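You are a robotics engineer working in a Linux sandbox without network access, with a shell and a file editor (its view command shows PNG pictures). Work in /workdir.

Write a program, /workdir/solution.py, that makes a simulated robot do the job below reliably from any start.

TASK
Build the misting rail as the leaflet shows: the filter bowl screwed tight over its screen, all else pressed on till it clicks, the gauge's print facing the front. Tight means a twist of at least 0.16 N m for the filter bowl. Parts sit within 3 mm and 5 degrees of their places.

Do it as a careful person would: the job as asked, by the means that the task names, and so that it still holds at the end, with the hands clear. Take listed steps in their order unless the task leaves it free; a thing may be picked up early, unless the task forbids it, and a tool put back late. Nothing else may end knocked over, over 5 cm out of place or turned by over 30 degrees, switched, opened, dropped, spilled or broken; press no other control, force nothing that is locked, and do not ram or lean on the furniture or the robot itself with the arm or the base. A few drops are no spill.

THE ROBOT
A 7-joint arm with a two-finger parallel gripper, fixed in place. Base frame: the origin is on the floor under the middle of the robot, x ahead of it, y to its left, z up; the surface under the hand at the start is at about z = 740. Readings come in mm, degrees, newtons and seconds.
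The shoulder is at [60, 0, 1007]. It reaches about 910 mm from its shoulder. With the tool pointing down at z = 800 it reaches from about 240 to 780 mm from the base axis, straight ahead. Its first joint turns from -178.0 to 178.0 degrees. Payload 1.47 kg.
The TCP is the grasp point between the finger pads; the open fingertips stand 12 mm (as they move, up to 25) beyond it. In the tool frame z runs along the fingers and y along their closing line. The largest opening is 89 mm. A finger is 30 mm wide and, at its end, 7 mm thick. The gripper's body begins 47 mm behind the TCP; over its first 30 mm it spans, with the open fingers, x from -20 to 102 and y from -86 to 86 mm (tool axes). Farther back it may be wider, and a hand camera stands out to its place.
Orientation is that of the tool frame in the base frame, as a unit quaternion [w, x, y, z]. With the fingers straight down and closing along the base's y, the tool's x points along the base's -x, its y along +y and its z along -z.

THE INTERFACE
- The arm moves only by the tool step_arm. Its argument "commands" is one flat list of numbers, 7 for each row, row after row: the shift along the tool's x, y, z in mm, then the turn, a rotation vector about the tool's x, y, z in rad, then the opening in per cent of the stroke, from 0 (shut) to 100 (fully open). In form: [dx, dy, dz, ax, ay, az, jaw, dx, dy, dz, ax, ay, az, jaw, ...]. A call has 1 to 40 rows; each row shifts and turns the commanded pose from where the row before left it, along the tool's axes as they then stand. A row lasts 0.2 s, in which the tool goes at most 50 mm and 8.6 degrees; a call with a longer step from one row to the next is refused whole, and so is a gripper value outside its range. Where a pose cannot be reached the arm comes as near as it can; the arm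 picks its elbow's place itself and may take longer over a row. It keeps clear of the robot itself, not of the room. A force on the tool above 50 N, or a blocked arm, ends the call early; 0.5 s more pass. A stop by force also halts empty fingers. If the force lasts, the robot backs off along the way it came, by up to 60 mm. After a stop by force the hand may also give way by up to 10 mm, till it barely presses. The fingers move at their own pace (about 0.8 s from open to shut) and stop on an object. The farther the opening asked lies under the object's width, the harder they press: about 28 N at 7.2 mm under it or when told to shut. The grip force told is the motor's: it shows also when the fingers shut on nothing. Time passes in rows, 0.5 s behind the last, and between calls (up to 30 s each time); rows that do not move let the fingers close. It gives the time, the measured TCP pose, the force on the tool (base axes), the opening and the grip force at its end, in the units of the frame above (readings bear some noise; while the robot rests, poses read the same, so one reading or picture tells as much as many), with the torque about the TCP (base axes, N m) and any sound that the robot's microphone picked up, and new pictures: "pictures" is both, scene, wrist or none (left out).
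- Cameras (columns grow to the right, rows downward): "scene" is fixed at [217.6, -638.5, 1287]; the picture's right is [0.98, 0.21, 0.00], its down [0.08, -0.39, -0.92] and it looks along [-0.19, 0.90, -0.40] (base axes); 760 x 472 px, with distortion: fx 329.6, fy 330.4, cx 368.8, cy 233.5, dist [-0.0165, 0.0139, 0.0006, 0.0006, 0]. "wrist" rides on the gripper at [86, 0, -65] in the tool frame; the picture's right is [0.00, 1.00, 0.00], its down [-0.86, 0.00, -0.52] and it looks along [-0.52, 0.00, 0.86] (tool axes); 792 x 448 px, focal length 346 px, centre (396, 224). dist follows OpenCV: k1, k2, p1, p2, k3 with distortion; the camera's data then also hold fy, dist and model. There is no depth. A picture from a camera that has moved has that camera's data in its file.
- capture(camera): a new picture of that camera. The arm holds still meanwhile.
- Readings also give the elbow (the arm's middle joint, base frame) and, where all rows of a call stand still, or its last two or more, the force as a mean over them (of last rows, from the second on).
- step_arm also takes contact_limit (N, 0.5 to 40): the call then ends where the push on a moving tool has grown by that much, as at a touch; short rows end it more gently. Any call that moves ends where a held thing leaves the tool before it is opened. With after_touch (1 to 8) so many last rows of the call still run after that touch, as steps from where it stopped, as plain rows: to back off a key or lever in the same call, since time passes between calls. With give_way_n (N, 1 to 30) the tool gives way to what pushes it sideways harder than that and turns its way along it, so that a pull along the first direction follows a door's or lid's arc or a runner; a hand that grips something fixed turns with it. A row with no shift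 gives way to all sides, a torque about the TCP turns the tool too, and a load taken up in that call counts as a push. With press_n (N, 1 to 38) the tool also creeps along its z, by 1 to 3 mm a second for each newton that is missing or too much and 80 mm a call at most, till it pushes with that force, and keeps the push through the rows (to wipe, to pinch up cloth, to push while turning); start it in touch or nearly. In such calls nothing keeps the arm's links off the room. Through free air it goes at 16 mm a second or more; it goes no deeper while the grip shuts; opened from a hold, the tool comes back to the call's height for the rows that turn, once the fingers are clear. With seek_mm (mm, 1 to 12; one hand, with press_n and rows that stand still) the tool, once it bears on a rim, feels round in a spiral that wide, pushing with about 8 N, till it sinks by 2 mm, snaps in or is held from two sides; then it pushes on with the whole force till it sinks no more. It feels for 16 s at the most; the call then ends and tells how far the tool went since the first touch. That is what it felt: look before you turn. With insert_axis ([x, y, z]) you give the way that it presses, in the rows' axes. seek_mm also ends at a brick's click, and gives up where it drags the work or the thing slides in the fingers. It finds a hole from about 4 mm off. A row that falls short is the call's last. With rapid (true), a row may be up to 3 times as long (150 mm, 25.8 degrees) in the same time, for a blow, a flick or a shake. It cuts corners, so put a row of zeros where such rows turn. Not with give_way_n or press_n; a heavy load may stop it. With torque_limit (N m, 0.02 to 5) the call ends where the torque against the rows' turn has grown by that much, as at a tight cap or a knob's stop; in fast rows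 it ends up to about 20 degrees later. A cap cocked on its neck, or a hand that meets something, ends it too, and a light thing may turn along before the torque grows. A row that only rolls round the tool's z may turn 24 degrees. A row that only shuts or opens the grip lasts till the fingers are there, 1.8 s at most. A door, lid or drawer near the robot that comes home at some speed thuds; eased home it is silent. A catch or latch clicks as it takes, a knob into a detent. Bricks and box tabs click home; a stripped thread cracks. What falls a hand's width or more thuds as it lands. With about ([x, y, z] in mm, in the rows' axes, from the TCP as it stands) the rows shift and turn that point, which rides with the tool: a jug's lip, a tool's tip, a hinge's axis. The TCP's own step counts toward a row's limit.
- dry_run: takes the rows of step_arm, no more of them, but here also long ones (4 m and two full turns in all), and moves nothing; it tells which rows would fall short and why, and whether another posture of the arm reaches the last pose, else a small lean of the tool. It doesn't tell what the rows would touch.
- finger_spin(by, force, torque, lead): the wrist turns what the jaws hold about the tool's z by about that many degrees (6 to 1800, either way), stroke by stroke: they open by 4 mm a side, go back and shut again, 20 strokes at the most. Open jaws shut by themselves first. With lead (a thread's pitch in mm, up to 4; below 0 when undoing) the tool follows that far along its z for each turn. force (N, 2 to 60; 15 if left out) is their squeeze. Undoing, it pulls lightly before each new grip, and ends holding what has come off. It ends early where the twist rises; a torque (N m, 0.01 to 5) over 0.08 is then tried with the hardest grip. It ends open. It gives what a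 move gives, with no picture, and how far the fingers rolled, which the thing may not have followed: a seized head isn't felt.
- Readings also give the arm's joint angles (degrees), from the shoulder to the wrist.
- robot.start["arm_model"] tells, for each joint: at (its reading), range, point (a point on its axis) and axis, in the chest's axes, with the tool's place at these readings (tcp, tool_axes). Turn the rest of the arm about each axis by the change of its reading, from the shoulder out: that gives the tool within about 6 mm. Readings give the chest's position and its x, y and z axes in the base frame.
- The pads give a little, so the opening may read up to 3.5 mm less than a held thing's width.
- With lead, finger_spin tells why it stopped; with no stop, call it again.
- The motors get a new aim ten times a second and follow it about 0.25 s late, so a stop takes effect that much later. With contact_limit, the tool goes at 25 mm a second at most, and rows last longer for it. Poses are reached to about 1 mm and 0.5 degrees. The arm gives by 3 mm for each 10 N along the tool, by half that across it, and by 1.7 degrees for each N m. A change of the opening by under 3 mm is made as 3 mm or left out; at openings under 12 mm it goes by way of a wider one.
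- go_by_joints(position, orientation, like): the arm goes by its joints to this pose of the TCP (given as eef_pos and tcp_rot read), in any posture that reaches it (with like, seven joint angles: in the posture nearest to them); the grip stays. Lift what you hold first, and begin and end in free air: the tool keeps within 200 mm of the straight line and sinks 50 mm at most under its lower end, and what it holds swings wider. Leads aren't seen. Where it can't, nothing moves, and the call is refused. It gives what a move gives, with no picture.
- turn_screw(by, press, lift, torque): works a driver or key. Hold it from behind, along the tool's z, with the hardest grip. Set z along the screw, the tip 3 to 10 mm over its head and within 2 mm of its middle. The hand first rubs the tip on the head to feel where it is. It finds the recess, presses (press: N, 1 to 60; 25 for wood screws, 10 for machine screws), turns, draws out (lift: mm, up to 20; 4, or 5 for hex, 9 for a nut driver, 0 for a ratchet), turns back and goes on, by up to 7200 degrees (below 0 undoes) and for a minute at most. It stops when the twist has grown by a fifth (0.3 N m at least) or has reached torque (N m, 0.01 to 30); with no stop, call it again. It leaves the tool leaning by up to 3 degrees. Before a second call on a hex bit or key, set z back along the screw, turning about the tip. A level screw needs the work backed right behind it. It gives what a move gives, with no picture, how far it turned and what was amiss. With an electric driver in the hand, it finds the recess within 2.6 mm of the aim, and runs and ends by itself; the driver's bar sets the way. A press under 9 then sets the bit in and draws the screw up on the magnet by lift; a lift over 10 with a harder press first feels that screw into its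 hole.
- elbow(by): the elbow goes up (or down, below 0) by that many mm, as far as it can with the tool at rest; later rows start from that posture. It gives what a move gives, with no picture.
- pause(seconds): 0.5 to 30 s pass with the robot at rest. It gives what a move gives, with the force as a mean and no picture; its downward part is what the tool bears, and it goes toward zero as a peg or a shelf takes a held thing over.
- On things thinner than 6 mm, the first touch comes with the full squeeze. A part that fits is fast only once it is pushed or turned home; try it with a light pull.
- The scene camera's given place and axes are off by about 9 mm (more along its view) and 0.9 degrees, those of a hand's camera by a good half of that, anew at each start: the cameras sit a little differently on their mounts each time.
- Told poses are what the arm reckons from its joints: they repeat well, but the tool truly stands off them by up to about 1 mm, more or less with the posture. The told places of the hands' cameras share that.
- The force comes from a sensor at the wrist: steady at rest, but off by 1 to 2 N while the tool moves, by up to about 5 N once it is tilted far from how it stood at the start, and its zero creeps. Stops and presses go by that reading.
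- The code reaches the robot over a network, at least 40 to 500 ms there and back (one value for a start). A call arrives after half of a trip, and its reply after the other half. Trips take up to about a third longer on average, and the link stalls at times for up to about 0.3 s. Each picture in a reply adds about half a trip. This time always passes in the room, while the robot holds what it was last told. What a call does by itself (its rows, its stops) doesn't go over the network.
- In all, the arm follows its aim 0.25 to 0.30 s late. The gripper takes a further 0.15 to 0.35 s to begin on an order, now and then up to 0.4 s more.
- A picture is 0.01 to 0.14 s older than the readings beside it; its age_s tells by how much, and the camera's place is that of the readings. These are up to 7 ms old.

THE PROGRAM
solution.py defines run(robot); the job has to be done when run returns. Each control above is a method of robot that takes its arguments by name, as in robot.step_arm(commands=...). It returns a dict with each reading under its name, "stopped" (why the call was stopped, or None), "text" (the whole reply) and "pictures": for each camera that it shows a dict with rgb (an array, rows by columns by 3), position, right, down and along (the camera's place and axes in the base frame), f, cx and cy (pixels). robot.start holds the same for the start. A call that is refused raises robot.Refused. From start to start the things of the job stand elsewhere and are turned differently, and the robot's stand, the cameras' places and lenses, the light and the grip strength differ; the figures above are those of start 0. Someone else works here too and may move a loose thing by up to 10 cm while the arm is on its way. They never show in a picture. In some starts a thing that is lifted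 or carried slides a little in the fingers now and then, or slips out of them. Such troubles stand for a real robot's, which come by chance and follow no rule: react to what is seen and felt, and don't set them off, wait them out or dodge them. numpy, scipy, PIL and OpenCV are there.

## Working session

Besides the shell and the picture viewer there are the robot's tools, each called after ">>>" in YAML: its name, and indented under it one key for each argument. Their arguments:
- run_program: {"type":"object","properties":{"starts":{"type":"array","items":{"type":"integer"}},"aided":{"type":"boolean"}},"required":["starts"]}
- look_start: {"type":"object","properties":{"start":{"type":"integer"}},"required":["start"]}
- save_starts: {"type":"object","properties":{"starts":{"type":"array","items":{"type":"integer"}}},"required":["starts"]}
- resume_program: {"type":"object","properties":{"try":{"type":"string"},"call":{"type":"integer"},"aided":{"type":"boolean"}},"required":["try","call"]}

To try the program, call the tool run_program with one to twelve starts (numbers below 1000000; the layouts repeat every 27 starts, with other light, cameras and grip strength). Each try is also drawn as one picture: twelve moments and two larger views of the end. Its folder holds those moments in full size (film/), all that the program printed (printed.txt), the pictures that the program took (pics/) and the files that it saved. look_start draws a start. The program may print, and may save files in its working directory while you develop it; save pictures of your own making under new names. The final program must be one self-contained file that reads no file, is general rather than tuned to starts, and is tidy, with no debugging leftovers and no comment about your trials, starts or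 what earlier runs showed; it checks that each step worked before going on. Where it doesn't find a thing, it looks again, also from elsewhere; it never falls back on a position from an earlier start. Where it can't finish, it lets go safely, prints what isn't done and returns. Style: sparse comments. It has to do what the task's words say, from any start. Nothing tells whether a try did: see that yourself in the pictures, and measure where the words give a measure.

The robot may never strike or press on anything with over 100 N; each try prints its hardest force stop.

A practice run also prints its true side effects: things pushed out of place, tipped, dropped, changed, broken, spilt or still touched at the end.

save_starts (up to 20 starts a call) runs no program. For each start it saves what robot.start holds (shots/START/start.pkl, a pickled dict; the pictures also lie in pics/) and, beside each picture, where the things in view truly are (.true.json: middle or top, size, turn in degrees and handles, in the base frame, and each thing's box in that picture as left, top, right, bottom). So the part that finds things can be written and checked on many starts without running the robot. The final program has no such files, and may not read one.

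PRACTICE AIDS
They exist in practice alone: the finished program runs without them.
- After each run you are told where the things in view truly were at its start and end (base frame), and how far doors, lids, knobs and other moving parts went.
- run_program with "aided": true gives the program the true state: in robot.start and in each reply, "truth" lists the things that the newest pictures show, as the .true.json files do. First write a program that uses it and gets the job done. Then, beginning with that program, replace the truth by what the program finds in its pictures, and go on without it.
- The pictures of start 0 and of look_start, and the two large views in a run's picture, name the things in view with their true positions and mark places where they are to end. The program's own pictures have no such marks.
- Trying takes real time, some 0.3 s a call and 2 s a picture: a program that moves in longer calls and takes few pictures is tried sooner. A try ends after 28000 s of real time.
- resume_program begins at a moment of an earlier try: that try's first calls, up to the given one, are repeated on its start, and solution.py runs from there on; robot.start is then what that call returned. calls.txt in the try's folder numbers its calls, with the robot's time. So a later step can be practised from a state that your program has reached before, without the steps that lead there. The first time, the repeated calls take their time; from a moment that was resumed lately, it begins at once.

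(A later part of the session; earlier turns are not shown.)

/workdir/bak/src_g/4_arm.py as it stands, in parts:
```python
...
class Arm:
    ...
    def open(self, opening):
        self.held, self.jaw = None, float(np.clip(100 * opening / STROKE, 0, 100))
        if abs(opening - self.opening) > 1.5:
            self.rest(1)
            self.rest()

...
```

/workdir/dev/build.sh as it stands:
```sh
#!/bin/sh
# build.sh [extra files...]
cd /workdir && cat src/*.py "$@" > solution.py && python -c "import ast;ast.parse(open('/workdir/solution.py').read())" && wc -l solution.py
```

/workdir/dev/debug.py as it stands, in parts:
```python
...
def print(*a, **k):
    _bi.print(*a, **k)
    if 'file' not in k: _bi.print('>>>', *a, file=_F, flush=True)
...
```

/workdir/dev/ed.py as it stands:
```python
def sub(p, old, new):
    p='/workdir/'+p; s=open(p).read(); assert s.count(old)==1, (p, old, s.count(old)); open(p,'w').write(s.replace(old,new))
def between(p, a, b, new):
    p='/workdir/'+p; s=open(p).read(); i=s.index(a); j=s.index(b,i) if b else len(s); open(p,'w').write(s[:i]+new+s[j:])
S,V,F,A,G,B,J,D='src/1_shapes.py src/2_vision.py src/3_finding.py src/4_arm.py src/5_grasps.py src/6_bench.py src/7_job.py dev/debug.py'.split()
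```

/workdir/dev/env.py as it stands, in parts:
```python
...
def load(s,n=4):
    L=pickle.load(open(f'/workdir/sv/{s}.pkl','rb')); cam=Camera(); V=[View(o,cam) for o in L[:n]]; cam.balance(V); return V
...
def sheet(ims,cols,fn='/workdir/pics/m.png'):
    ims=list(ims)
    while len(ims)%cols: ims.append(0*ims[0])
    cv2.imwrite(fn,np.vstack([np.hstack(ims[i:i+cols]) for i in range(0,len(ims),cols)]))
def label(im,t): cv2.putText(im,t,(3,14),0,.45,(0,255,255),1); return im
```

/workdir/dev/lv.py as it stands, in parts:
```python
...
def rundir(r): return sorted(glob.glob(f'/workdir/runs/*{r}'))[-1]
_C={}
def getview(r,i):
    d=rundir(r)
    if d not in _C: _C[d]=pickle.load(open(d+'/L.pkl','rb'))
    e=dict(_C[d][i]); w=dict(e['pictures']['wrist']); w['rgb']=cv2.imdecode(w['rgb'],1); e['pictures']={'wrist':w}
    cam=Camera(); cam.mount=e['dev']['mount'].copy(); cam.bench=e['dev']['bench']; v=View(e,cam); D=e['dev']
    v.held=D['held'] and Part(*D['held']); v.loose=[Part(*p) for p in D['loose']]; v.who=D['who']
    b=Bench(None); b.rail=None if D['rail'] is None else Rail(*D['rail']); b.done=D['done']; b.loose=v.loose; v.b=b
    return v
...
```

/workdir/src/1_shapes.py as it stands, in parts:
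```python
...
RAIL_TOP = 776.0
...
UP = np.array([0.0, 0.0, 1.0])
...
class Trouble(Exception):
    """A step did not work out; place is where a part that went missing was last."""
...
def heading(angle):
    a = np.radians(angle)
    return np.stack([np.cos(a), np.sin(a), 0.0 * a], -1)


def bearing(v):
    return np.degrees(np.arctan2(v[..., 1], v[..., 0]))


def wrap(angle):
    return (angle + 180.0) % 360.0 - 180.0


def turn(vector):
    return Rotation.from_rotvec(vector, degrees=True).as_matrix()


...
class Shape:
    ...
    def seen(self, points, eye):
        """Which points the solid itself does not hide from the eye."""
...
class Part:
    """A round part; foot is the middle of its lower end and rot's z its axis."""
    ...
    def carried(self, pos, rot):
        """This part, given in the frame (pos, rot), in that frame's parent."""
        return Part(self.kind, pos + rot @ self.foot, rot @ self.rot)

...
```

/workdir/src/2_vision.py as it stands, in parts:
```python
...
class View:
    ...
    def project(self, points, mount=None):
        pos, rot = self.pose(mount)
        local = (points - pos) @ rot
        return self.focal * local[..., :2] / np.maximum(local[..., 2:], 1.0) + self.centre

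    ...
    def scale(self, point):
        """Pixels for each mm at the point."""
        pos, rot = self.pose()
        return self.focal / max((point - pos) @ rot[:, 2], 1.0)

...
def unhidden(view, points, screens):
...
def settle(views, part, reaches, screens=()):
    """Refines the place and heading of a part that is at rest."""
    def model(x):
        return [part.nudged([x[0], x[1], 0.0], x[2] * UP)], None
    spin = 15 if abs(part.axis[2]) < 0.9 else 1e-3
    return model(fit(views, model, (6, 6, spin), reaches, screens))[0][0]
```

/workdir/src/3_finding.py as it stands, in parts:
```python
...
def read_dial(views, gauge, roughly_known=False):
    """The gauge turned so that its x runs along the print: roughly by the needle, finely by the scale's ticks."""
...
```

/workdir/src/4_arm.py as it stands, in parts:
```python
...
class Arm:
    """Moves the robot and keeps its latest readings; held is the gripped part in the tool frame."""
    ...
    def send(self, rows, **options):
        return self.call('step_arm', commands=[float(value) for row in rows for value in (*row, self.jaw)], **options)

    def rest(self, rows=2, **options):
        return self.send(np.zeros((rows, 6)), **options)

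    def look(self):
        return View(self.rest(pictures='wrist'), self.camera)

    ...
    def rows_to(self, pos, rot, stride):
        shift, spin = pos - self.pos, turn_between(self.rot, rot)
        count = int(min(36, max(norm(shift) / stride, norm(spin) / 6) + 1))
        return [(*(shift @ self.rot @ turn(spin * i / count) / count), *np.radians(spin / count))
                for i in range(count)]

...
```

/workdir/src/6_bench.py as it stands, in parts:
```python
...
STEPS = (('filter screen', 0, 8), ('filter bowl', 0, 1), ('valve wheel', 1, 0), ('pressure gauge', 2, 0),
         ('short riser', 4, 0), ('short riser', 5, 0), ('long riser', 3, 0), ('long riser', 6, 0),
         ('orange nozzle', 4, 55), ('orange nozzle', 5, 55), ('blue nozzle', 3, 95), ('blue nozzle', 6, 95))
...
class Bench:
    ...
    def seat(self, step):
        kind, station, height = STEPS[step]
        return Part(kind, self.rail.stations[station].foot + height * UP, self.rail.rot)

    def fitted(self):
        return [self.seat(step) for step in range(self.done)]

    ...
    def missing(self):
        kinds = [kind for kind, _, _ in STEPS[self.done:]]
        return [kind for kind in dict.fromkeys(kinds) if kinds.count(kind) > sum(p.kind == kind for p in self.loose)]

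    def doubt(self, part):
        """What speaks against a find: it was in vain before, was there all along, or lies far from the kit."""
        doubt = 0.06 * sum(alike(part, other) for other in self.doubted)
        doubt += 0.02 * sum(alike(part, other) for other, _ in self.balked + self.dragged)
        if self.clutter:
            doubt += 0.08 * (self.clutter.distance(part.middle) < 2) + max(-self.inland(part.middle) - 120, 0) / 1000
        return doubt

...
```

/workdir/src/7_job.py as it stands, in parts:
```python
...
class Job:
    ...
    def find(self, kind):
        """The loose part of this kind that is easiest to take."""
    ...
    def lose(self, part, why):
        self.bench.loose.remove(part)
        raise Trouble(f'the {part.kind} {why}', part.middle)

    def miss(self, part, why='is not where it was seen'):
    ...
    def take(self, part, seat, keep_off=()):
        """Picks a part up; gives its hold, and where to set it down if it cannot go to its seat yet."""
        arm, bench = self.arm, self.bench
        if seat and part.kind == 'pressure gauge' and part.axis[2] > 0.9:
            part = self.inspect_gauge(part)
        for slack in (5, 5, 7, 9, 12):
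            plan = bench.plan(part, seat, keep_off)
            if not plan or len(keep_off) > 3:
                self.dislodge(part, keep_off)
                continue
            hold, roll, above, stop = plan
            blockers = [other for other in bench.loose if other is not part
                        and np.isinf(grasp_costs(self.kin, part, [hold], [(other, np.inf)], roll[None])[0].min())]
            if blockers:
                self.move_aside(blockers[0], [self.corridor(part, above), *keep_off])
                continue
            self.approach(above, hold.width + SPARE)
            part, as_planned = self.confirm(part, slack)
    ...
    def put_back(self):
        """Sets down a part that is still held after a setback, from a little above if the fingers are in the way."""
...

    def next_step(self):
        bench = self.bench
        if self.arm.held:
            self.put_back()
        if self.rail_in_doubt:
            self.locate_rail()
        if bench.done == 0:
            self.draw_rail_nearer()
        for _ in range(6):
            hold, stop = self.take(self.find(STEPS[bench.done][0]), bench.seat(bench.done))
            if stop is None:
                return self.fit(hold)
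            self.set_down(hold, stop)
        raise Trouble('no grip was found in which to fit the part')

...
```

```bash
cd /workdir && cat > /tmp/e2.py <<'EOF'
exec(open('/workdir/dev/ed.py').read())
sub(J, """        self.bench.loose.remove(part)
        raise Trouble(f'the {part.kind} {why}', part.middle)
""", """        self.bench.forget([part])
        raise Trouble(f'the {part.kind} {why}', part.middle)
""")
sub(J, """        for slack in (5, 5, 7, 9, 12):
            plan = bench.plan(part, seat, keep_off)
""", """        for slack in (5, 5, 7, 9, 12):
            if part not in bench.loose:
                raise Trouble(f'the {part.kind} was moved aside itself')
            plan = bench.plan(part, seat, keep_off)
""")
sub(B, """    def doubt(self, part):
""", """    def forget(self, parts):
        self.loose = [part for part in self.loose if part not in parts]

    def doubt(self, part):
""")
sub(J, """    def next_step(self):
        bench = self.bench
        if self.arm.held:
            self.put_back()
""", """    def next_step(self):
        bench, kind = self.bench, STEPS[self.bench.done][0]
        if self.setbacks in (4, 7) and kind not in bench.missing():
            # Where a step keeps failing, the part may not lie as it was seen.
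            bench.forget([part for part in bench.loose if part.kind == kind and part.lowest < RAIL_TOP - 1])
        if self.arm.held:
            self.put_back()
""")
sub(J, "self.take(self.find(STEPS[bench.done][0]), bench.seat(bench.done))", "self.take(self.find(kind), bench.seat(bench.done))")
EOF
python3 /tmp/e2.py && grep -n "class Part" -A45 src/1_shapes.py | head -80; grep -n "PEG_FOOT\s*=\|RAIL_TOP\s*=\|RAIL_TOP," src/1_shapes.py
```

```text
183:class Part:
184-    """A round part; foot is the middle of its lower end and rot's z its axis."""
185-
186-    def __init__(self, kind, foot, rot):
187-        self.kind, self.foot, self.rot = kind, np.array(foot, float), rot
188-        self.shape = SHAPES[kind]
189-
190-    @property
191-    def axis(self):
192-        return self.rot[:, 2]
193-
194-    @property
195-    def middle(self):
196-        return self.foot + self.axis * self.shape.length / 2
197-
198-    @property
199-    def lowest(self):
200-        return self.foot[2] + (self.shape.profile @ [-norm(self.axis[:2]), self.axis[2]]).min()
201-
202-    def carried(self, pos, rot):
203-        """This part, given in the frame (pos, rot), in that frame's parent."""
204-        return Part(self.kind, pos + rot @ self.foot, rot @ self.rot)
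205-
206-    def within(self, pos, rot):
207-        return Part(self.kind, (self.foot - pos) @ rot, rot.T @ self.rot)
208-
209-    def nudged(self, shift, spin=(0.0, 0.0, 0.0)):
210-        rot = turn(spin) @ self.rot
211-        return Part(self.kind, self.middle + shift - rot[:, 2] * self.shape.length / 2, rot)
212-
213-    def distance(self, points):
214-        offset = points - self.foot
215-        z = offset @ self.axis
216-        out = np.sqrt(np.maximum((offset * offset).sum(-1) - z * z, 0))
217-        return np.min([np.maximum(out - r, np.maximum(low - z, z - high))
218-                       for r, low, high in self.shape.bulk], 0)
219-
220-
221-class Block:
222-    """A box, given by two corners in the frame (origin, rot)."""
223-
224-    def __init__(self, origin, rot, low, high):
225-        self.origin, self.rot = origin, rot
226-        self.low, self.high = np.array(low, float), np.array(high, float)
227-
228-    def distance(self, points):
15:RAIL_TOP = 776.0
16:PEG_FOOT = 755.0
```

```bash
cd /workdir && dev/build.sh && awk 'length>120' solution.py; python3 /tmp/unused.py; dev/build.sh dev/debug.py
```

```text
2226 solution.py
unused def run
always given find_parts unusual
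always given find_parts spots
2351 solution.py
```

>>> run_program:
  starts: [306,308,309,310,311,312,313]

```text
start 306: the program ran to its end; ended at 1232 s after 644 calls; force stops 0; side effects: none; picture: runs/064_start306/film.png
truly, at the start (base frame, mm): mist manifold middle [719.0, 123.0, 768.0], turned 116.0 degrees; filter screen middle [559.0, 482.0, 757.0], turned -60.0 degrees; filter bowl middle [775.0, 439.0, 759.0], turned -172.0 degrees; valve wheel middle [700.0, 507.0, 753.0], turned -13.0 degrees; pressure gauge middle [645.0, 378.0, 755.0], turned 58.0 degrees; long riser middle [530.0, 282.0, 808.0], turned -84.0 degrees; blue nozzle middle [495.0, -42.0, 750.0], turned -141.0 degrees; short riser middle [544.0, 151.0, 788.0], turned -84.0 degrees; orange nozzle middle [571.0, -48.0, 750.0], turned -15.0 degrees; short riser middle [540.0, 195.0, 788.0], turned -84.0 degrees; orange nozzle middle [629.0, -132.0, 750.0], turned -161.0 degrees; long riser middle [535.0, 238.0, 808.0], turned -84.0 degrees; blue nozzle middle [509.0, -96.0, 750.0], turned -120.0 degrees; peg strip middle [537.0, 217.0, 753.0], turned -84.0 degrees; blue seedling pot middle [578.0, 660.0, 787.0], turned 9.0 degrees
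truly, at the end (base frame, mm): mist manifold middle [699.0, 122.0, 768.0], turned 115.0 degrees; filter screen middle [755.0, 3.0, 801.0], turned -120.0 degrees; filter bowl middle [755.0, 3.0, 804.0], turned -52.0 degrees; valve wheel middle [732.0, 52.0, 789.0], turned -117.0 degrees; pressure gauge middle [708.0, 102.0, 791.0], turned 116.0 degrees; long riser middle [687.0, 147.0, 830.0], turned -99.0 degrees; blue nozzle middle [687.0, 147.0, 885.0], turned -105.0 degrees; short riser middle [668.0, 185.0, 810.0], turned -88.0 degrees; orange nozzle middle [668.0, 185.0, 845.0], turned -164.0 degrees; short riser middle [650.0, 223.0, 810.0], turned -99.0 degrees; orange nozzle middle [650.0, 223.0, 845.0], turned 146.0 degrees; long riser middle [632.0, 261.0, 830.0], turned -89.0 degrees; blue nozzle middle [632.0, 261.0, 885.0], turned -156.0 degrees
The misting rail is built.

start 308: the program ran to its end; ended at 980 s after 559 calls; force stops 0; side effects: none; picture: runs/064_start308/film.png
truly, at the start (base frame, mm): mist manifold middle [704.0, 225.0, 768.0], turned -90.0 degrees; filter screen middle [555.0, 351.0, 757.0], turned -143.0 degrees; filter bowl middle [746.0, 513.0, 759.0], turned 144.0 degrees; valve wheel middle [476.0, 528.0, 753.0], turned 25.0 degrees; pressure gauge middle [509.0, 416.0, 755.0], turned -135.0 degrees; long riser middle [517.0, 253.0, 808.0], turned -80.0 degrees; blue nozzle middle [440.0, -33.0, 750.0], turned -139.0 degrees; short riser middle [541.0, 123.0, 788.0], turned -80.0 degrees; orange nozzle middle [640.0, -39.0, 750.0], turned -104.0 degrees; short riser middle [533.0, 167.0, 788.0], turned -80.0 degrees; orange nozzle middle [455.0, 158.0, 750.0], turned 106.0 degrees;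 long riser middle [525.0, 210.0, 808.0], turned -80.0 degrees; blue nozzle middle [598.0, 198.0, 750.0], turned -95.0 degrees; peg strip middle [529.0, 188.0, 753.0], turned -80.0 degrees
truly, at the end (base frame, mm): mist manifold middle [673.0, 205.0, 768.0], turned -90.0 degrees; filter screen middle [671.0, 337.0, 801.0], turned -152.0 degrees; filter bowl middle [672.0, 337.0, 804.0], turned 47.0 degrees; valve wheel middle [672.0, 282.0, 789.0], turned -14.0 degrees; pressure gauge middle [673.0, 227.0, 791.0], turned -90.0 degrees; long riser middle [673.0, 177.0, 830.0], turned -89.0 degrees; blue nozzle middle [673.0, 177.0, 885.0], turned 130.0 degrees; short riser middle [674.0, 135.0, 810.0], turned -77.0 degrees; orange nozzle middle [674.0, 135.0, 845.0], turned 175.0 degrees; short riser middle [674.0, 93.0, 810.0], turned -99.0 degrees; orange nozzle middle [674.0, 93.0, 845.0], turned -179.0 degrees; long riser middle [674.0, 51.0, 830.0], turned -100.0 degrees; blue nozzle middle [675.0, 51.0, 885.0], turned 177.0 degrees
The misting rail is built.

start 309: the program ran to its end; ended at 1093 s after 619 calls; force stops 0; side effects: none; picture: runs/064_start309/film.png
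truly, at the start (base frame, mm): mist manifold middle [671.0, 325.0, 768.0], turned -83.0 degrees; filter screen middle [414.0, 510.0, 757.0], turned 158.0 degrees; filter bowl middle [594.0, 602.0, 759.0], turned 20.0 degrees; valve wheel middle [553.0, 444.0, 753.0], turned -168.0 degrees; pressure gauge middle [490.0, 515.0, 755.0], turned -161.0 degrees; long riser middle [428.0, 368.0, 808.0], turned -102.0 degrees; blue nozzle middle [490.0, 232.0, 750.0], turned 91.0 degrees; short riser middle [401.0, 239.0, 788.0], turned -102.0 degrees; orange nozzle middle [542.0, 249.0, 750.0], turned 32.0 degrees; short riser middle [410.0, 282.0, 788.0], turned -102.0 degrees; orange nozzle middle [582.0, -9.0, 750.0], turned 94.0 degrees; long riser middle [419.0, 325.0, 808.0], turned -102.0 degrees; blue nozzle middle [501.0, 4.0, 750.0], turned -105.0 degrees; peg strip middle [414.0, 303.0, 753.0], turned -102.0 degrees
truly, at the end (base frame, mm): mist manifold middle [643.0, 275.0, 768.0], turned -83.0 degrees; filter screen middle [625.0, 407.0, 801.0], turned 131.0 degrees; filter bowl middle [626.0, 406.0, 804.0], turned -164.0 degrees; valve wheel middle [633.0, 352.0, 789.0], turned 129.0 degrees; pressure gauge middle [640.0, 297.0, 791.0], turned -78.0 degrees; long riser middle [662.0, 122.0, 830.0], turned -135.0 degrees; blue nozzle middle [646.0, 247.0, 885.0], turned -163.0 degrees; short riser middle [651.0, 206.0, 810.0], turned -114.0 degrees; orange nozzle middle [657.0, 164.0, 845.0], turned -122.0 degrees; short riser middle [657.0, 164.0, 810.0], turned -144.0 degrees; orange nozzle middle [651.0, 206.0, 845.0], turned -161.0 degrees; long riser middle [646.0, 247.0, 830.0], turned -123.0 degrees; blue nozzle middle [662.0, 122.0, 885.0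], turned -173.0 degrees
Setback: the filter screen is not where it was seen.
The misting rail is built.

start 310: the program ran to its end; ended at 965 s after 561 calls; force stops 0; side effects: none; picture: runs/064_start310/film.png
truly, at the start (base frame, mm): mist manifold middle [728.0, 108.0, 768.0], turned -86.0 degrees; filter screen middle [625.0, 455.0, 757.0], turned -82.0 degrees; filter bowl middle [682.0, 614.0, 767.0], turned -89.0 degrees; valve wheel middle [672.0, 474.0, 753.0], turned 165.0 degrees; pressure gauge middle [522.0, 548.0, 755.0], turned 20.0 degrees; long riser middle [616.0, 339.0, 808.0], turned -127.0 degrees; blue nozzle middle [570.0, 83.0, 750.0], turned -112.0 degrees; short riser middle [537.0, 234.0, 788.0], turned -127.0 degrees; orange nozzle middle [530.0, 155.0, 750.0], turned 109.0 degrees; short riser middle [564.0, 269.0, 788.0], turned -127.0 degrees; orange nozzle middle [521.0, 66.0, 750.0], turned 92.0 degrees; long riser middle [590.0, 304.0, 808.0], turned -127.0 degrees; blue nozzle middle [606.0, 24.0, 750.0], turned 3.0 degrees; peg strip middle [577.0, 287.0, 753.0], turned -127.0 degrees
truly, at the end (base frame, mm): mist manifold middle [728.0, 108.0, 768.0], turned -86.0 degrees; filter screen middle [717.0, 240.0, 801.0], turned -90.0 degrees; filter bowl middle [718.0, 240.0, 804.0], turned 2.0 degrees; valve wheel middle [722.0, 185.0, 789.0], turned -172.0 degrees; pressure gauge middle [726.0, 130.0, 791.0], turned -86.0 degrees; long riser middle [739.0, -45.0, 830.0], turned -163.0 degrees; blue nozzle middle [730.0, 80.0, 885.0], turned 124.0 degrees; short riser middle [733.0, 39.0, 810.0], turned -150.0 degrees; orange nozzle middle [736.0, -3.0, 845.0], turned 172.0 degrees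; short riser middle [736.0, -3.0, 810.0], turned -83.0 degrees; orange nozzle middle [733.0, 39.0, 845.0], turned -175.0 degrees; long riser middle [730.0, 80.0, 830.0], turned -152.0 degrees; blue nozzle middle [739.0, -45.0, 885.0], turned -135.0 degrees
Setback: the orange nozzle is not where it was seen.
The misting rail is built.

start 311: the program ran to its end; ended at 955 s after 537 calls; force stops 0; side effects: none; picture: runs/064_start311/film.png
truly, at the start (base frame, mm): mist manifold middle [704.0, 158.0, 768.0], turned -94.0 degrees; filter screen middle [623.0, 333.0, 757.0], turned -24.0 degrees; filter bowl middle [644.0, 419.0, 759.0], turned 78.0 degrees; valve wheel middle [582.0, 151.0, 753.0], turned 158.0 degrees; pressure gauge middle [521.0, 266.0, 755.0], turned -22.0 degrees; long riser middle [513.0, 176.0, 808.0], turned -89.0 degrees; blue nozzle middle [591.0, 17.0, 750.0], turned 103.0 degrees; short riser middle [515.0, 44.0, 788.0], turned -89.0 degrees; orange nozzle middle [508.0, -156.0, 750.0], turned 128.0 degrees; short riser middle [515.0, 88.0, 788.0], turned -89.0 degrees; orange nozzle middle [497.0, -105.0, 750.0], turned -85.0 degrees; long riser middle [514.0, 132.0, 808.0], turned -89.0 degrees; blue nozzle middle [440.0, 33.0, 750.0], turned -168.0 degrees; peg strip middle [514.0, 110.0, 753.0], turned -89.0 degrees
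truly, at the end (base frame, mm): mist manifold middle [687.0, 154.0, 768.0], turned -94.0 degrees; filter screen middle [695.0, 285.0, 801.0], turned -37.0 degrees; filter bowl middle [696.0, 286.0, 804.0], turned -38.0 degrees; valve wheel middle [692.0, 231.0, 789.0], turned 83.0 degrees; pressure gauge middle [688.0, 176.0, 791.0], turned -94.0 degrees; long riser middle [685.0, 126.0, 830.0], turned -104.0 degrees; blue nozzle middle [676.0, 0.0, 885.0], turned -83.0 degrees; short riser middle [682.0, 84.0, 810.0], turned -85.0 degrees; orange nozzle middle [682.0, 84.0, 845.0], turned -174.0 degrees; short riser middle [679.0, 42.0, 810.0], turned -113.0 degrees; orange nozzle middle [679.0, 42.0, 845.0], turned -95.0 degrees; long riser middle [676.0, 0.0, 830.0], turned -103.0 degrees; blue nozzle middle [685.0, 126.0, 885.0], turned -174.0 degrees
The misting rail is built.

start 312: the program ran to its end; ended at 958 s after 512 calls; force stops 0; side effects: none; picture: runs/064_start312/film.png
truly, at the start (base frame, mm): mist manifold middle [666.0, 78.0, 768.0], turned 97.0 degrees; filter screen middle [662.0, 475.0, 757.0], turned 73.0 degrees; filter bowl middle [601.0, 431.0, 767.0], turned -84.0 degrees; valve wheel middle [698.0, 354.0, 753.0], turned -119.0 degrees; pressure gauge middle [613.0, 355.0, 755.0], turned 42.0 degrees; long riser middle [465.0, 215.0, 808.0], turned -92.0 degrees; blue nozzle middle [523.0, 269.0, 750.0], turned 27.0 degrees; short riser middle [460.0, 83.0, 788.0], turned -92.0 degrees; orange nozzle middle [485.0, -53.0, 750.0], turned 172.0 degrees; short riser middle [462.0, 127.0, 788.0], turned -92.0 degrees; orange nozzle middle [417.0, -8.0, 750.0], turned -77.0 degrees; long riser middle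 [463.0, 171.0, 808.0], turned -92.0 degrees; blue nozzle middle [576.0, 196.0, 750.0], turned 99.0 degrees; peg strip middle [462.0, 149.0, 753.0], turned -92.0 degrees
truly, at the end (base frame, mm): mist manifold middle [666.0, 79.0, 768.0], turned 97.0 degrees; filter screen middle [681.0, -53.0, 801.0], turned 51.0 degrees; filter bowl middle [682.0, -53.0, 804.0], turned -128.0 degrees; valve wheel middle [675.0, 2.0, 789.0], turned 160.0 degrees; pressure gauge middle [668.0, 57.0, 791.0], turned 97.0 degrees; long riser middle [662.0, 106.0, 830.0], turned -106.0 degrees; blue nozzle middle [662.0, 106.0, 885.0], turned -172.0 degrees; short riser middle [657.0, 148.0, 810.0], turned -85.0 degrees; orange nozzle middle [657.0, 148.0, 845.0], turned 175.0 degrees; short riser middle [652.0, 190.0, 810.0], turned -105.0 degrees; orange nozzle middle [652.0, 190.0, 845.0], turned -174.0 degrees; long riser middle [647.0, 231.0, 830.0], turned -96.0 degrees; blue nozzle middle [648.0, 231.0, 885.0], turned 132.0 degrees
Setback: the filter screen is not where it was seen.
The misting rail is built.

start 313: the program ran to its end; ended at 818 s after 466 calls; force stops 0; side effects: none; picture: runs/064_start313/film.png
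truly, at the start (base frame, mm): mist manifold middle [608.0, 194.0, 768.0], turned -102.0 degrees; filter screen middle [405.0, 380.0, 757.0], turned -87.0 degrees; filter bowl middle [601.0, 456.0, 767.0], turned -117.0 degrees; valve wheel middle [446.0, 208.0, 753.0], turned 57.0 degrees; pressure gauge middle [466.0, 352.0, 755.0], turned 126.0 degrees; long riser middle [411.0, 119.0, 808.0], turned -96.0 degrees; blue nozzle middle [595.0, -78.0, 750.0], turned 67.0 degrees; short riser middle [397.0, -12.0, 788.0], turned -96.0 degrees; orange nozzle middle [470.0, -11.0, 750.0], turned 114.0 degrees; short riser middle [402.0, 31.0, 788.0], turned -96.0 degrees; orange nozzle middle [471.0, -127.0, 750.0], turned -31.0 degrees; long riser middle [407.0, 75.0, 808.0], turned -96.0 degrees; blue nozzle middle [453.0, -75.0, 750.0], turned 162.0 degrees; pale slat middle [573.0, -445.0, 747.0], turned 1.0 degrees; pale slat middle [573.0, -495.0, 747.0], turned -1.0 degrees; peg strip middle [404.0, 53.0, 753.0], turned -96.0 degrees
truly, at the end (base frame, mm): mist manifold middle [608.0, 194.0, 768.0], turned -102.0 degrees; filter screen middle [635.0, 323.0, 801.0], turned -110.0 degrees; filter bowl middle [636.0, 323.0, 804.0], turned -123.0 degrees; valve wheel middle [624.0, 270.0, 789.0], turned 74.0 degrees; pressure gauge middle [612.0, 216.0, 791.0], turned -102.0 degrees; long riser middle [602.0, 167.0, 830.0], turned -98.0 degrees; blue nozzle middle [602.0, 167.0, 885.0], turned 108.0 degrees; short riser middle [593.0, 126.0, 810.0], turned -79.0 degrees; orange nozzle middle [584.0, 85.0, 845.0], turned -103.0 degrees; short riser middle [584.0, 85.0, 810.0], turned -109.0 degrees; orange nozzle middle [593.0, 126.0, 845.0], turned -172.0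 degrees; long riser middle [575.0, 44.0, 830.0], turned -99.0 degrees; blue nozzle middle [576.0, 44.0, 885.0], turned -103.0 degrees
The misting rail is built.
```

```bash
cd /workdir && grep -n "gauge" runs/064_start309/log.txt | head; awk '/plan \(pressure gauge/{f=1} f{print; n++} n>32{exit}' runs/064_start309/log.txt | cut -c1-260; grep -n "dial" runs/064_*/log.txt; ls runs/064_start309
```

```text
68:[537] plan (pressure gauge@[490.4 515.8 740. ] pressure gauge@[640.8 297.4 776. ] ()) -> (hold(0,w40,c0.8) . . None)  
69:[542] sight  -> (0.54 pressure gauge@[490.4 515.8 740. ]) #45 
80:[581]   LANDED pressure gauge lean -0 err x 0.3 y 0.1 z -0.2
[537] plan (pressure gauge@[490.4 515.8 740. ] pressure gauge@[640.8 297.4 776. ] ()) -> (hold(0,w40,c0.8) . . None)  
[542] sight  -> (0.54 pressure gauge@[490.4 515.8 740. ]) #45 
[553]   shut 40.0
[561]   held #46 n1 m0.56 dmid(tool) [-0.4  0.9 -0.4] tip 0.0
[561] sight_support  -> ([-0.1  0.   0. ] .)  
[561]   dial -82.3 (was -82.3)
[569]   feel True left [ 0.5 -0.6  7.8] F [0.  0.2 0.3]
[570]   bear 5: moved [ 0.3  0.3 -0.2] F [-1.7 -0.7  4.8] 1s
[570]   press from depth allowance 6.0
[576]    ! snap None
[576]   bear 30: moved [-0.8 -0.4 -1.6] F [-3.  -1.6 20.8] 6s
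[576]   bear 16: moved [0. 0. 0.] F [-3.  -1.6 20.8] 0s
[581]   LANDED pressure gauge lean -0 err x 0.3 y 0.1 z -0.2
[581]   bear 0.5: moved [0. 0. 0.] F [2.2 0.2 0.9] 0s
[586] plan (short riser@[401.5 239.2 755. ] short riser@[652.4 206.1 776. ] ()) -> (hold(0,w16,c1.9) . . None)  
[595] sight  -> (0.61 short riser@[401.5 238.9 755. ]) #47 
[606]   shut 16.0
[611]   held #48 n1 m0.60 dmid(tool) [-0.1 -0.2 -0.1] tip 0.0
[611] sight_support  -> ([-0.2 -0.3  0. ] .)  
[620]   feel True left [ 1.1 -0.5  7.4] F [-0.3  0.1  0.5]
[621]   bear 5: moved [ 0.2  0.1 -0.2] F [-1.7 -0.3  4.5] 1s
[621]   press from depth allowance 6.0
[625]    ! snap None
[625]   bear 30: moved [-0.7  0.4 -1.2] F [-2.4 -1.  13.9] 4s
[627]   bear 16: moved [-0.4 -0.5 -0.1] F [-1.8 -0.5 15.6] 2s
[632]   LANDED short riser lean 0 err x -0.2 y 0.2 z -0.5
[632]   bear 0.5: moved [0. 0. 0.] F [0.8 0.4 0.9] 0s
[637] plan (short riser@[410.5 282.2 755. ] short riser@[657.7 164.4 776. ] ()) -> (hold(15,w16,c2.6) . . None)  
[645] sight  -> (0.57 short riser@[410.2 282.3 755. ]) #49 
[655]   shut 16.0
[663]   held #50 n1 m0.59 dmid(tool) [0.1 0.2 0.1] tip 0.0
[666]   held #51 n1 m0.62 dmid(tool) [-0.1  0.1 -0.1] tip 0.0
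[666] sight_support  -> ([-0.1 -0.3  0. ] .)  
runs/064_start306/log.txt:61:[544]   dial 58.0 (was 0.0)
runs/064_start306/log.txt:67:[570]   dial 115.9 (was 115.4)
runs/064_start308/log.txt:59:[461]   dial -134.5 (was 0.0)
runs/064_start308/log.txt:65:[483]   dial -90.0 (was -90.0)
runs/064_start309/log.txt:67:[537]   dial -161.0 (was 0.0)
runs/064_start309/log.txt:73:[561]   dial -82.3 (was -82.3)
runs/064_start310/log.txt:47:[372]   dial 20.0 (was 0.0)
runs/064_start310/log.txt:54:[399]   dial -85.7 (was -85.7)
runs/064_start311/log.txt:57:[448]   dial -21.5 (was -0.0)
runs/064_start311/log.txt:63:[471]   dial -93.8 (was -93.8)
runs/064_start312/log.txt:46:[390]   dial 41.5 (was 0.0)
runs/064_start312/log.txt:52:[417]   dial 100.2 (was 96.7)
runs/064_start313/log.txt:39:[323]   dial 125.5 (was -0.0)
runs/064_start313/log.txt:45:[349]   dial -102.6 (was -102.6)
L.pkl
calls.txt
film
film.png
log.txt
pics
printed.txt
solution.py
```

```bash
cd /workdir && cat > dev/t41.py <<'EOF'
exec(open('/workdir/dev/lv.py').read().split("if __name__")[0])
r=sys.argv[1]; getview(r,0); L=_C[rundir(r)]; ims=[]
for i,e in enumerate(L):
    if e['dev']['done']<4 and not (e['dev']['held'] and 'gauge' in e['dev']['held'][0]): continue
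    v=getview(r,i)
    g=v.b.seat(3) if e['dev']['done']>=4 else v.held.carried(v.tool_pos,v.tool_rot)
    top=g.foot+30*UP+18*heading(np.arange(0,360,30.))
    scr=[p for p in v.b.fitted() if p.kind!=g.kind]+([v.held.carried(v.tool_pos,v.tool_rot)] if v.held and e['dev']['done']>=4 else [])
    if not unhidden(v,top,scr).all(): continue
    g2=settle([v],g,(3,2,1.5))
    d=read_dial([v],g2,roughly_known=True)
    print(i,e['clock'],e['dev']['done'],f'{bearing(d.rot[:,0]):.1f}',f'rail {bearing(v.b.rail.rot[:,0]):.1f} scale {v.scale(g.middle):.2f} shift',g2.foot-g.foot)
    # dial rectified in the manifold's frame
    a,b=np.meshgrid(np.linspace(-24,24,240),np.linspace(24,-24,240)); P=g2.foot+30*UP+np.stack([a,b,0*a],-1)@v.b.rail.rot.T
    px=np.float32(v.project(P)); im=cv2.remap(v.rgb[...,::-1].copy(),px[...,0],px[...,1],cv2.INTER_CUBIC); cv2.line(im,(120,0),(120,240),(0,255,0),1)
    ims.append(label(im,f'{i} {bearing(d.rot[:,0]):.1f}'))
sheet(ims[:12],6)
EOF
python3 dev/t41.py 064_start309; sed -n 60,67p runs/064_start309/log.txt | cut -c1-200; grep -n "manifold\|rail" runs/064_start309/log.txt | cut -c1-200; awk '$1>=240 && $1<=300' runs/064_start309/calls.txt | cut -c1-200 | head -70
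```

```text
46 560.7 3 -83.8 rail -82.8 scale 3.21 shift [ 0.37 -0.36  0.  ]
53 708.6 6 -77.8 rail -82.8 scale 1.74 shift [-0.37 -0.1   0.  ]
[511]   bear 5: moved [ 0.3  0.  -0.1] F [-1.8 -1.3  4.4] 1s
[511]   press from depth allowance 6.0
[514]    ! snap None
[514]   bear 30: moved [-0.6 -0.3 -1.2] F [-3.2 -1.9 10.9] 2s
[516]   bear 16: moved [-0.1  0.  -0.1] F [-2.8 -1.5 16. ] 2s
[521]   LANDED valve wheel lean 0 err x 0.0 y -0.1 z -0.3
[521]   bear 0.5: moved [0. 0. 0.] F [ 1.4  0.  -0.5] 0s
[537]   dial -161.0 (was 0.0)
2:[99] survey () -> None rail [672.1 322.9 276.6] mount [-0.1 -0.4  8.6 -0.1  0.2  0.1] lf 2 spots 1038 missing [] 25s
8:[163] locate_rail () -> None [644.  272.6 277.2] 
207:>>> The misting rail is built.
240 512.6 s step_arm
241 513.9 s step_arm
242 515.1 s step_arm
243 516.3 s step_arm
244 517.6 s step_arm
245 518.8 s step_arm
246 520.1 s step_arm
247 521.3 s step_arm
248 522.8 s step_arm
249 523.8 s step_arm
250 526.3 s step_arm
251 527.6 s go_by_joints
252 528.8 s go_by_joints
253 530.5 s go_by_joints
254 532.3 s step_arm
255 535.7 s go_by_joints
256 536.8 s step_arm
257 538.9 s step_arm
258 540.0 s step_arm
259 541.1 s go_by_joints
260 542.1 s step_arm
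261 543.7 s step_arm
262 545.1 s step_arm
263 546.6 s step_arm
264 548.8 s step_arm
265 549.8 s step_arm
266 552.0 s step_arm
267 553.1 s step_arm
268 555.5 s step_arm
269 558.4 s go_by_joints
270 559.6 s go_by_joints
271 560.7 s step_arm
272 563.0 s step_arm
273 564.5 s step_arm
274 565.9 s step_arm
275 567.8 s step_arm
276 568.8 s step_arm
277 570.1 s step_arm
278 571.3 s step_arm
279 572.5 s step_arm
280 573.8 s step_arm
281 575.0 s step_arm
282 576.2 s step_arm
283 577.5 s step_arm
284 578.8 s step_arm
285 580.0 s step_arm
286 581.2 s step_arm
287 582.5 s step_arm
288 583.5 s step_arm
289 586.0 s step_arm
290 588.6 s step_arm
291 589.6 s step_arm
292 594.1 s go_by_joints
293 595.1 s step_arm
294 596.7 s step_arm
295 598.2 s step_arm
296 599.6 s step_arm
297 601.9 s step_arm
298 603.1 s step_arm
299 604.5 s step_arm
300 605.6 s step_arm
```

View /workdir/pics/m.png

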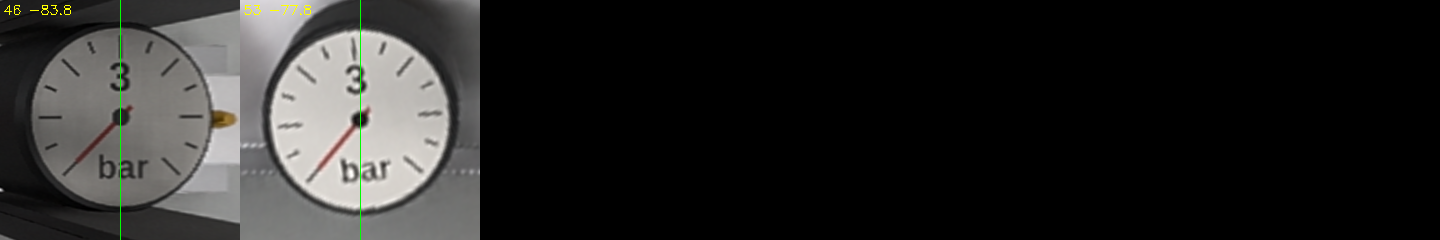

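```bash
cd /workdir && cat > dev/t42.py <<'EOF'
exec(open('/workdir/dev/lv.py').read().split("if __name__")[0])
import os
out=[]
for d in sorted(glob.glob('/workdir/runs/0[456]*_start*')):
    if not os.path.exists(d+'/L.pkl'): continue
    r=os.path.basename(d); _C.clear()
    try: getview(r,0)
    except Exception: continue
    L=_C[d]; R=[]
    for i,e in enumerate(L):
        if e['dev']['done']<4 or e['dev']['rail'] is None: continue
        v=getview(r,i); g=v.b.seat(3)
        if v.scale(g.middle)<1.2: continue
        top=g.foot+30*UP+18*heading(np.arange(0,360,30.))
        scr=[p for p in v.b.fitted() if p.kind!=g.kind]+([v.held.carried(v.tool_pos,v.tool_rot)] if v.held else [])
        if not unhidden(v,top,scr).all(): continue
        g2=settle([v],g,(3,2,1.5)); dd=read_dial([v],g2,roughly_known=True)
        R.append(wrap(bearing(dd.rot[:,0])-bearing(v.b.rail.rot[:,0])))
        if len(R)>2: break
    if R: out.append(np.median(R)); print(r,np.round(R,1)) if abs(out[-1])>1.4 else 0
print(len(out),np.round(np.sort(out),1))
EOF
python3 dev/t42.py; cat > dev/r1.py <<'EOF'

def run(robot):
    import pickle
    np.set_printoptions(precision=2, suppress=True)
    e = pickle.load(open('/workdir/runs/064_start309/L.pkl', 'rb'))[46]['dev']
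    arm = Arm(robot); arm.camera.mount = e['mount']; arm.camera.bench = e['bench']; held = Part(*e['held'])
    def dial(tag):
        v = arm.look(); g = settle([v], held.carried(v.tool_pos, v.tool_rot), (3, 2, 1.5))
        d = read_dial([v], g, roughly_known=True); r = arm.rest()
        print(tag, f'dial {bearing(d.rot[:, 0]):.1f} hand {bearing(arm.rot[:, 0]):.1f} z {arm.pos[2]:.1f} F', arm.force, 'M', r['moment'], arm.opening)
    arm.jaw = 0.0
    dial('now')
EOF
dev/build.sh dev/r1.py
```

```text
054_start252 [-0.5 -8.5]
060_start287 [ -0.5 -16. ]
064_start309 [5.]
064_start312 [  0. -17.]
105 [-8.5 -8.3 -4.5 -0.7 -0.5 -0.5 -0.5 -0.5 -0.5 -0.5 -0.5 -0.5 -0.5 -0.5 -0.5 -0.5 -0.5 -0.5 -0.5 -0.5 -0.5 -0.5 -0.5 -0.5 -0.5 -0.5 -0.5 -0.5 -0.5 -0.5 -0.5 -0.5 -0.3 -0.3 -0.  -0.  -0.  -0.  -0.
 -0.  -0.  -0.  -0.   0.   0.   0.   0.   0.   0.   0.   0.   0.   0.   0.   0.   0.   0.   0.   0.   0.   0.   0.   0.   0.   0.   0.   0.   0.   0.   0.   0.   0.   0.   0.   0.   0.   0.   0.3
  0.5  0.5  0.5  0.5  0.5  0.5  0.5  0.5  0.5  0.5  0.5  0.5  0.5  0.5  0.5  0.5  0.5  0.5  0.5  0.5  0.5  0.5  0.7  0.8  1.   1.   5. ]
2238 solution.py
```

>>> resume_program:
  try: "runs/064_start309"
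  call: 277

```text
start 309: the program ran to its end; ended at 572 s after 2 calls; force stops 0; side effects: mr gauge is still touched; picture: runs/065_start309/film.png
truly, at the start (base frame, mm): mist manifold middle [671.0, 325.0, 768.0], turned -83.0 degrees; filter screen middle [414.0, 510.0, 757.0], turned 158.0 degrees; filter bowl middle [594.0, 602.0, 759.0], turned 20.0 degrees; valve wheel middle [553.0, 444.0, 753.0], turned -168.0 degrees; pressure gauge middle [490.0, 515.0, 755.0], turned -161.0 degrees; long riser middle [428.0, 368.0, 808.0], turned -102.0 degrees; blue nozzle middle [490.0, 232.0, 750.0], turned 91.0 degrees; short riser middle [401.0, 239.0, 788.0], turned -102.0 degrees; orange nozzle middle [542.0, 249.0, 750.0], turned 32.0 degrees; short riser middle [410.0, 282.0, 788.0], turned -102.0 degrees; orange nozzle middle [582.0, -9.0, 750.0], turned 94.0 degrees; long riser middle [419.0, 325.0, 808.0], turned -102.0 degrees; blue nozzle middle [501.0, 4.0, 750.0], turned -105.0 degrees; peg strip middle [414.0, 303.0, 753.0], turned -102.0 degrees
truly, at the end (base frame, mm): mist manifold middle [643.0, 275.0, 768.0], turned -83.0 degrees; filter screen middle [625.0, 407.0, 801.0], turned 132.0 degrees; filter bowl middle [626.0, 406.0, 804.0], turned -164.0 degrees; valve wheel middle [633.0, 352.0, 789.0], turned 129.0 degrees; pressure gauge middle [640.0, 297.0, 792.0], turned -78.0 degrees; long riser middle [428.0, 368.0, 808.0], turned -102.0 degrees; blue nozzle middle [490.0, 232.0, 750.0], turned 91.0 degrees; short riser middle [401.0, 239.0, 788.0], turned -102.0 degrees; orange nozzle middle [542.0, 249.0, 750.0], turned 32.0 degrees; short riser middle [410.0, 282.0, 788.0], turned -102.0 degrees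; orange nozzle middle [582.0, -9.0, 750.0], turned 94.0 degrees; long riser middle [419.0, 325.0, 808.0], turned -102.0 degrees; blue nozzle middle [501.0, 4.0, 750.0], turned -105.0 degrees; peg strip middle [414.0, 303.0, 753.0], turned -102.0 degrees; misting rail leaflet middle [880.0, 221.0, 873.0], turned -87.0 degrees
now dial -77.8 hand 96.8 z 811.7 F [-1.89 -0.52  4.41] M [-0.1, -0.01, -0.01] 39.7
```

>>> resume_program:
  try: "runs/064_start309"
  call: 286

```text
start 309: the program ran to its end; ended at 584 s after 2 calls; force stops 0; side effects: mr gauge is still touched; picture: runs/066_start309/film.png
truly, at the start (base frame, mm): mist manifold middle [671.0, 325.0, 768.0], turned -83.0 degrees; filter screen middle [414.0, 510.0, 757.0], turned 158.0 degrees; filter bowl middle [594.0, 602.0, 759.0], turned 20.0 degrees; valve wheel middle [553.0, 444.0, 753.0], turned -168.0 degrees; pressure gauge middle [490.0, 515.0, 755.0], turned -161.0 degrees; long riser middle [428.0, 368.0, 808.0], turned -102.0 degrees; blue nozzle middle [490.0, 232.0, 750.0], turned 91.0 degrees; short riser middle [401.0, 239.0, 788.0], turned -102.0 degrees; orange nozzle middle [542.0, 249.0, 750.0], turned 32.0 degrees; short riser middle [410.0, 282.0, 788.0], turned -102.0 degrees; orange nozzle middle [582.0, -9.0, 750.0], turned 94.0 degrees; long riser middle [419.0, 325.0, 808.0], turned -102.0 degrees; blue nozzle middle [501.0, 4.0, 750.0], turned -105.0 degrees; peg strip middle [414.0, 303.0, 753.0], turned -102.0 degrees
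truly, at the end (base frame, mm): mist manifold middle [643.0, 275.0, 768.0], turned -83.0 degrees; filter screen middle [625.0, 407.0, 801.0], turned 132.0 degrees; filter bowl middle [626.0, 406.0, 804.0], turned -164.0 degrees; valve wheel middle [633.0, 352.0, 789.0], turned 129.0 degrees; pressure gauge middle [640.0, 297.0, 791.0], turned -78.0 degrees; long riser middle [428.0, 368.0, 808.0], turned -102.0 degrees; blue nozzle middle [490.0, 232.0, 750.0], turned 91.0 degrees; short riser middle [401.0, 239.0, 788.0], turned -102.0 degrees; orange nozzle middle [542.0, 249.0, 750.0], turned 32.0 degrees; short riser middle [410.0, 282.0, 788.0], turned -102.0 degrees; orange nozzle middle [582.0, -9.0, 750.0], turned 94.0 degrees; long riser middle [419.0, 325.0, 808.0], turned -102.0 degrees; blue nozzle middle [501.0, 4.0, 750.0], turned -105.0 degrees; peg strip middle [414.0, 303.0, 753.0], turned -102.0 degrees; misting rail leaflet middle [880.0, 221.0, 873.0], turned -87.0 degrees
now dial -78.0 hand 96.6 z 810.3 F [ 2.46 -0.64 -0.01] M [0.05, -0.31, -0.01] 39.7
```

>>> resume_program:
  try: "runs/064_start309"
  call: 274

```text
start 309: the program ran to its end; ended at 568 s after 2 calls; force stops 0; side effects: mr gauge is still touched; picture: runs/067_start309/film.png
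truly, at the start (base frame, mm): mist manifold middle [671.0, 325.0, 768.0], turned -83.0 degrees; filter screen middle [414.0, 510.0, 757.0], turned 158.0 degrees; filter bowl middle [594.0, 602.0, 759.0], turned 20.0 degrees; valve wheel middle [553.0, 444.0, 753.0], turned -168.0 degrees; pressure gauge middle [490.0, 515.0, 755.0], turned -161.0 degrees; long riser middle [428.0, 368.0, 808.0], turned -102.0 degrees; blue nozzle middle [490.0, 232.0, 750.0], turned 91.0 degrees; short riser middle [401.0, 239.0, 788.0], turned -102.0 degrees; orange nozzle middle [542.0, 249.0, 750.0], turned 32.0 degrees; short riser middle [410.0, 282.0, 788.0], turned -102.0 degrees; orange nozzle middle [582.0, -9.0, 750.0], turned 94.0 degrees; long riser middle [419.0, 325.0, 808.0], turned -102.0 degrees; blue nozzle middle [501.0, 4.0, 750.0], turned -105.0 degrees; peg strip middle [414.0, 303.0, 753.0], turned -102.0 degrees
truly, at the end (base frame, mm): mist manifold middle [643.0, 275.0, 768.0], turned -83.0 degrees; filter screen middle [625.0, 407.0, 801.0], turned 132.0 degrees; filter bowl middle [626.0, 406.0, 804.0], turned -164.0 degrees; valve wheel middle [633.0, 352.0, 789.0], turned 129.0 degrees; pressure gauge middle [640.0, 297.0, 807.0], turned -83.0 degrees; long riser middle [428.0, 368.0, 808.0], turned -102.0 degrees; blue nozzle middle [490.0, 232.0, 750.0], turned 91.0 degrees; short riser middle [401.0, 239.0, 788.0], turned -102.0 degrees; orange nozzle middle [542.0, 249.0, 750.0], turned 32.0 degrees; short riser middle [410.0, 282.0, 788.0], turned -102.0 degrees; orange nozzle middle [582.0, -9.0, 750.0], turned 94.0 degrees; long riser middle [419.0, 325.0, 808.0], turned -102.0 degrees; blue nozzle middle [501.0, 4.0, 750.0], turned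 -105.0 degrees; peg strip middle [414.0, 303.0, 753.0], turned -102.0 degrees; misting rail leaflet middle [880.0, 221.0, 873.0], turned -87.0 degrees
now dial -82.8 hand 96.8 z 827.0 F [-0.2   0.06 -0.39] M [0.01, -0.03, -0.01] 40.0
```

```bash
cd /workdir && grep -h "dial" runs/0[456]*/log.txt | grep -v "was -\?0.0)" | awk '{gsub(/[()]/,""); d=$3-$5; if(d>180)d-=360; if(d<-180)d+=360; if (d>1.4||d<-1.4) printf "%.1f ", d; n++} END{print "of", n}'; for r in 064_start312; do sed -n 46,62p runs/$r/log.txt | cut -c1-200; done
```

```text
6.0 3.0 -6.5 -7.0 -5.5 7.0 5.5 3.5 of 119
[390]   dial 41.5 (was 0.0)
[390] plan (pressure gauge@[612.  354.3 740. ] pressure gauge@[667.6  55.9 776. ] ()) -> (hold(0,w40,c0.8) . . None)  
[397] sight  -> (0.68 pressure gauge@[611.7 354.2 740. ]) #39 
[408]   shut 40.0
[417]   held #40 n1 m0.56 dmid(tool) [-0.1 -0.8 -0. ] tip 0.0
[417] sight_support  -> ([ 0.2 -0.2  0. ] .)  
[417]   dial 100.2 (was 96.7)
[425]   feel True left [ 0.5 -0.1  6.9] F [-0.7  0.1 -0.1]
[426]   bear 5: moved [ 0.   0.  -0.1] F [-0.9 -0.4  4.6] 1s
[426]   press from depth allowance 6.0
[432]    ! snap None
[432]   bear 30: moved [-0.3 -0.4 -1.8] F [-0.4 -0.3 16.6] 5s
[432]   bear 16: moved [0. 0. 0.] F [-0.4 -0.3 16.6] 0s
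[435]   LANDED pressure gauge lean 0 err x 0.8 y 0.5 z -0.9
[435]   bear 0.5: moved [0. 0. 0.] F [ 2.5 -0.2  0.4] 0s
[440] plan (short riser@[458.6  83.2 755. ] short riser@[656.6 147.2 776. ] ()) -> (hold(0,w16,c1.9) . . None)  
[450] sight  -> (0.62 short riser@[459.2  83.  755. ]) #41 
```

```bash
cd /workdir && cat >> dev/r1.py <<'EOF'
    for k in range(3):
        rot = turn(-2.0 * UP) @ arm.rot; g = held.carried(arm.pos, arm.rot).foot
        r = arm.send(arm.rows_to(g + turn(-2.0 * UP) @ (arm.pos - g), rot, 5) + [np.zeros(6)] * 3)
        dial(f'turned {r["stopped"]} {r.get("heard")}')
EOF
dev/build.sh dev/r1.py
```

```text
2242 solution.py
```

>>> resume_program:
  try: "runs/064_start309"
  call: 277

```text
start 309: the program ran to its end; ended at 583 s after 11 calls; force stops 0; side effects: mr gauge is still touched; picture: runs/068_start309/film.png
truly, at the start (base frame, mm): mist manifold middle [671.0, 325.0, 768.0], turned -83.0 degrees; filter screen middle [414.0, 510.0, 757.0], turned 158.0 degrees; filter bowl middle [594.0, 602.0, 759.0], turned 20.0 degrees; valve wheel middle [553.0, 444.0, 753.0], turned -168.0 degrees; pressure gauge middle [490.0, 515.0, 755.0], turned -161.0 degrees; long riser middle [428.0, 368.0, 808.0], turned -102.0 degrees; blue nozzle middle [490.0, 232.0, 750.0], turned 91.0 degrees; short riser middle [401.0, 239.0, 788.0], turned -102.0 degrees; orange nozzle middle [542.0, 249.0, 750.0], turned 32.0 degrees; short riser middle [410.0, 282.0, 788.0], turned -102.0 degrees; orange nozzle middle [582.0, -9.0, 750.0], turned 94.0 degrees; long riser middle [419.0, 325.0, 808.0], turned -102.0 degrees; blue nozzle middle [501.0, 4.0, 750.0], turned -105.0 degrees; peg strip middle [414.0, 303.0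, 753.0], turned -102.0 degrees
truly, at the end (base frame, mm): mist manifold middle [643.0, 275.0, 768.0], turned -83.0 degrees; filter screen middle [625.0, 407.0, 801.0], turned 132.0 degrees; filter bowl middle [626.0, 406.0, 804.0], turned -164.0 degrees; valve wheel middle [633.0, 352.0, 789.0], turned 129.0 degrees; pressure gauge middle [640.0, 297.0, 792.0], turned -84.0 degrees; long riser middle [428.0, 368.0, 808.0], turned -102.0 degrees; blue nozzle middle [490.0, 232.0, 750.0], turned 91.0 degrees; short riser middle [401.0, 239.0, 788.0], turned -102.0 degrees; orange nozzle middle [542.0, 249.0, 750.0], turned 32.0 degrees; short riser middle [410.0, 282.0, 788.0], turned -102.0 degrees; orange nozzle middle [582.0, -9.0, 750.0], turned 94.0 degrees; long riser middle [419.0, 325.0, 808.0], turned -102.0 degrees; blue nozzle middle [501.0, 4.0, 750.0], turned -105.0 degrees; peg strip middle [414.0, 303.0, 753.0], turned -102.0 degrees; misting rail leaflet middle [880.0, 221.0, 873.0], turned -87.0 degrees
now dial -77.8 hand 96.8 z 811.7 F [-1.89 -0.52  4.41] M [-0.09, -0.02, 0.0] 39.7
turned None None dial -79.4 hand 95.3 z 811.7 F [-2.44 -1.18  4.89] M [-0.06, 0.04, 0.0] 39.7
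turned None None dial -81.6 hand 93.0 z 811.7 F [-2.54 -1.12  5.03] M [-0.08, 0.02, 0.0] 39.7
turned None None dial -83.5 hand 91.1 z 811.7 F [-2.6  -0.99  5.08] M [-0.05, 0.03, -0.01] 39.7
```

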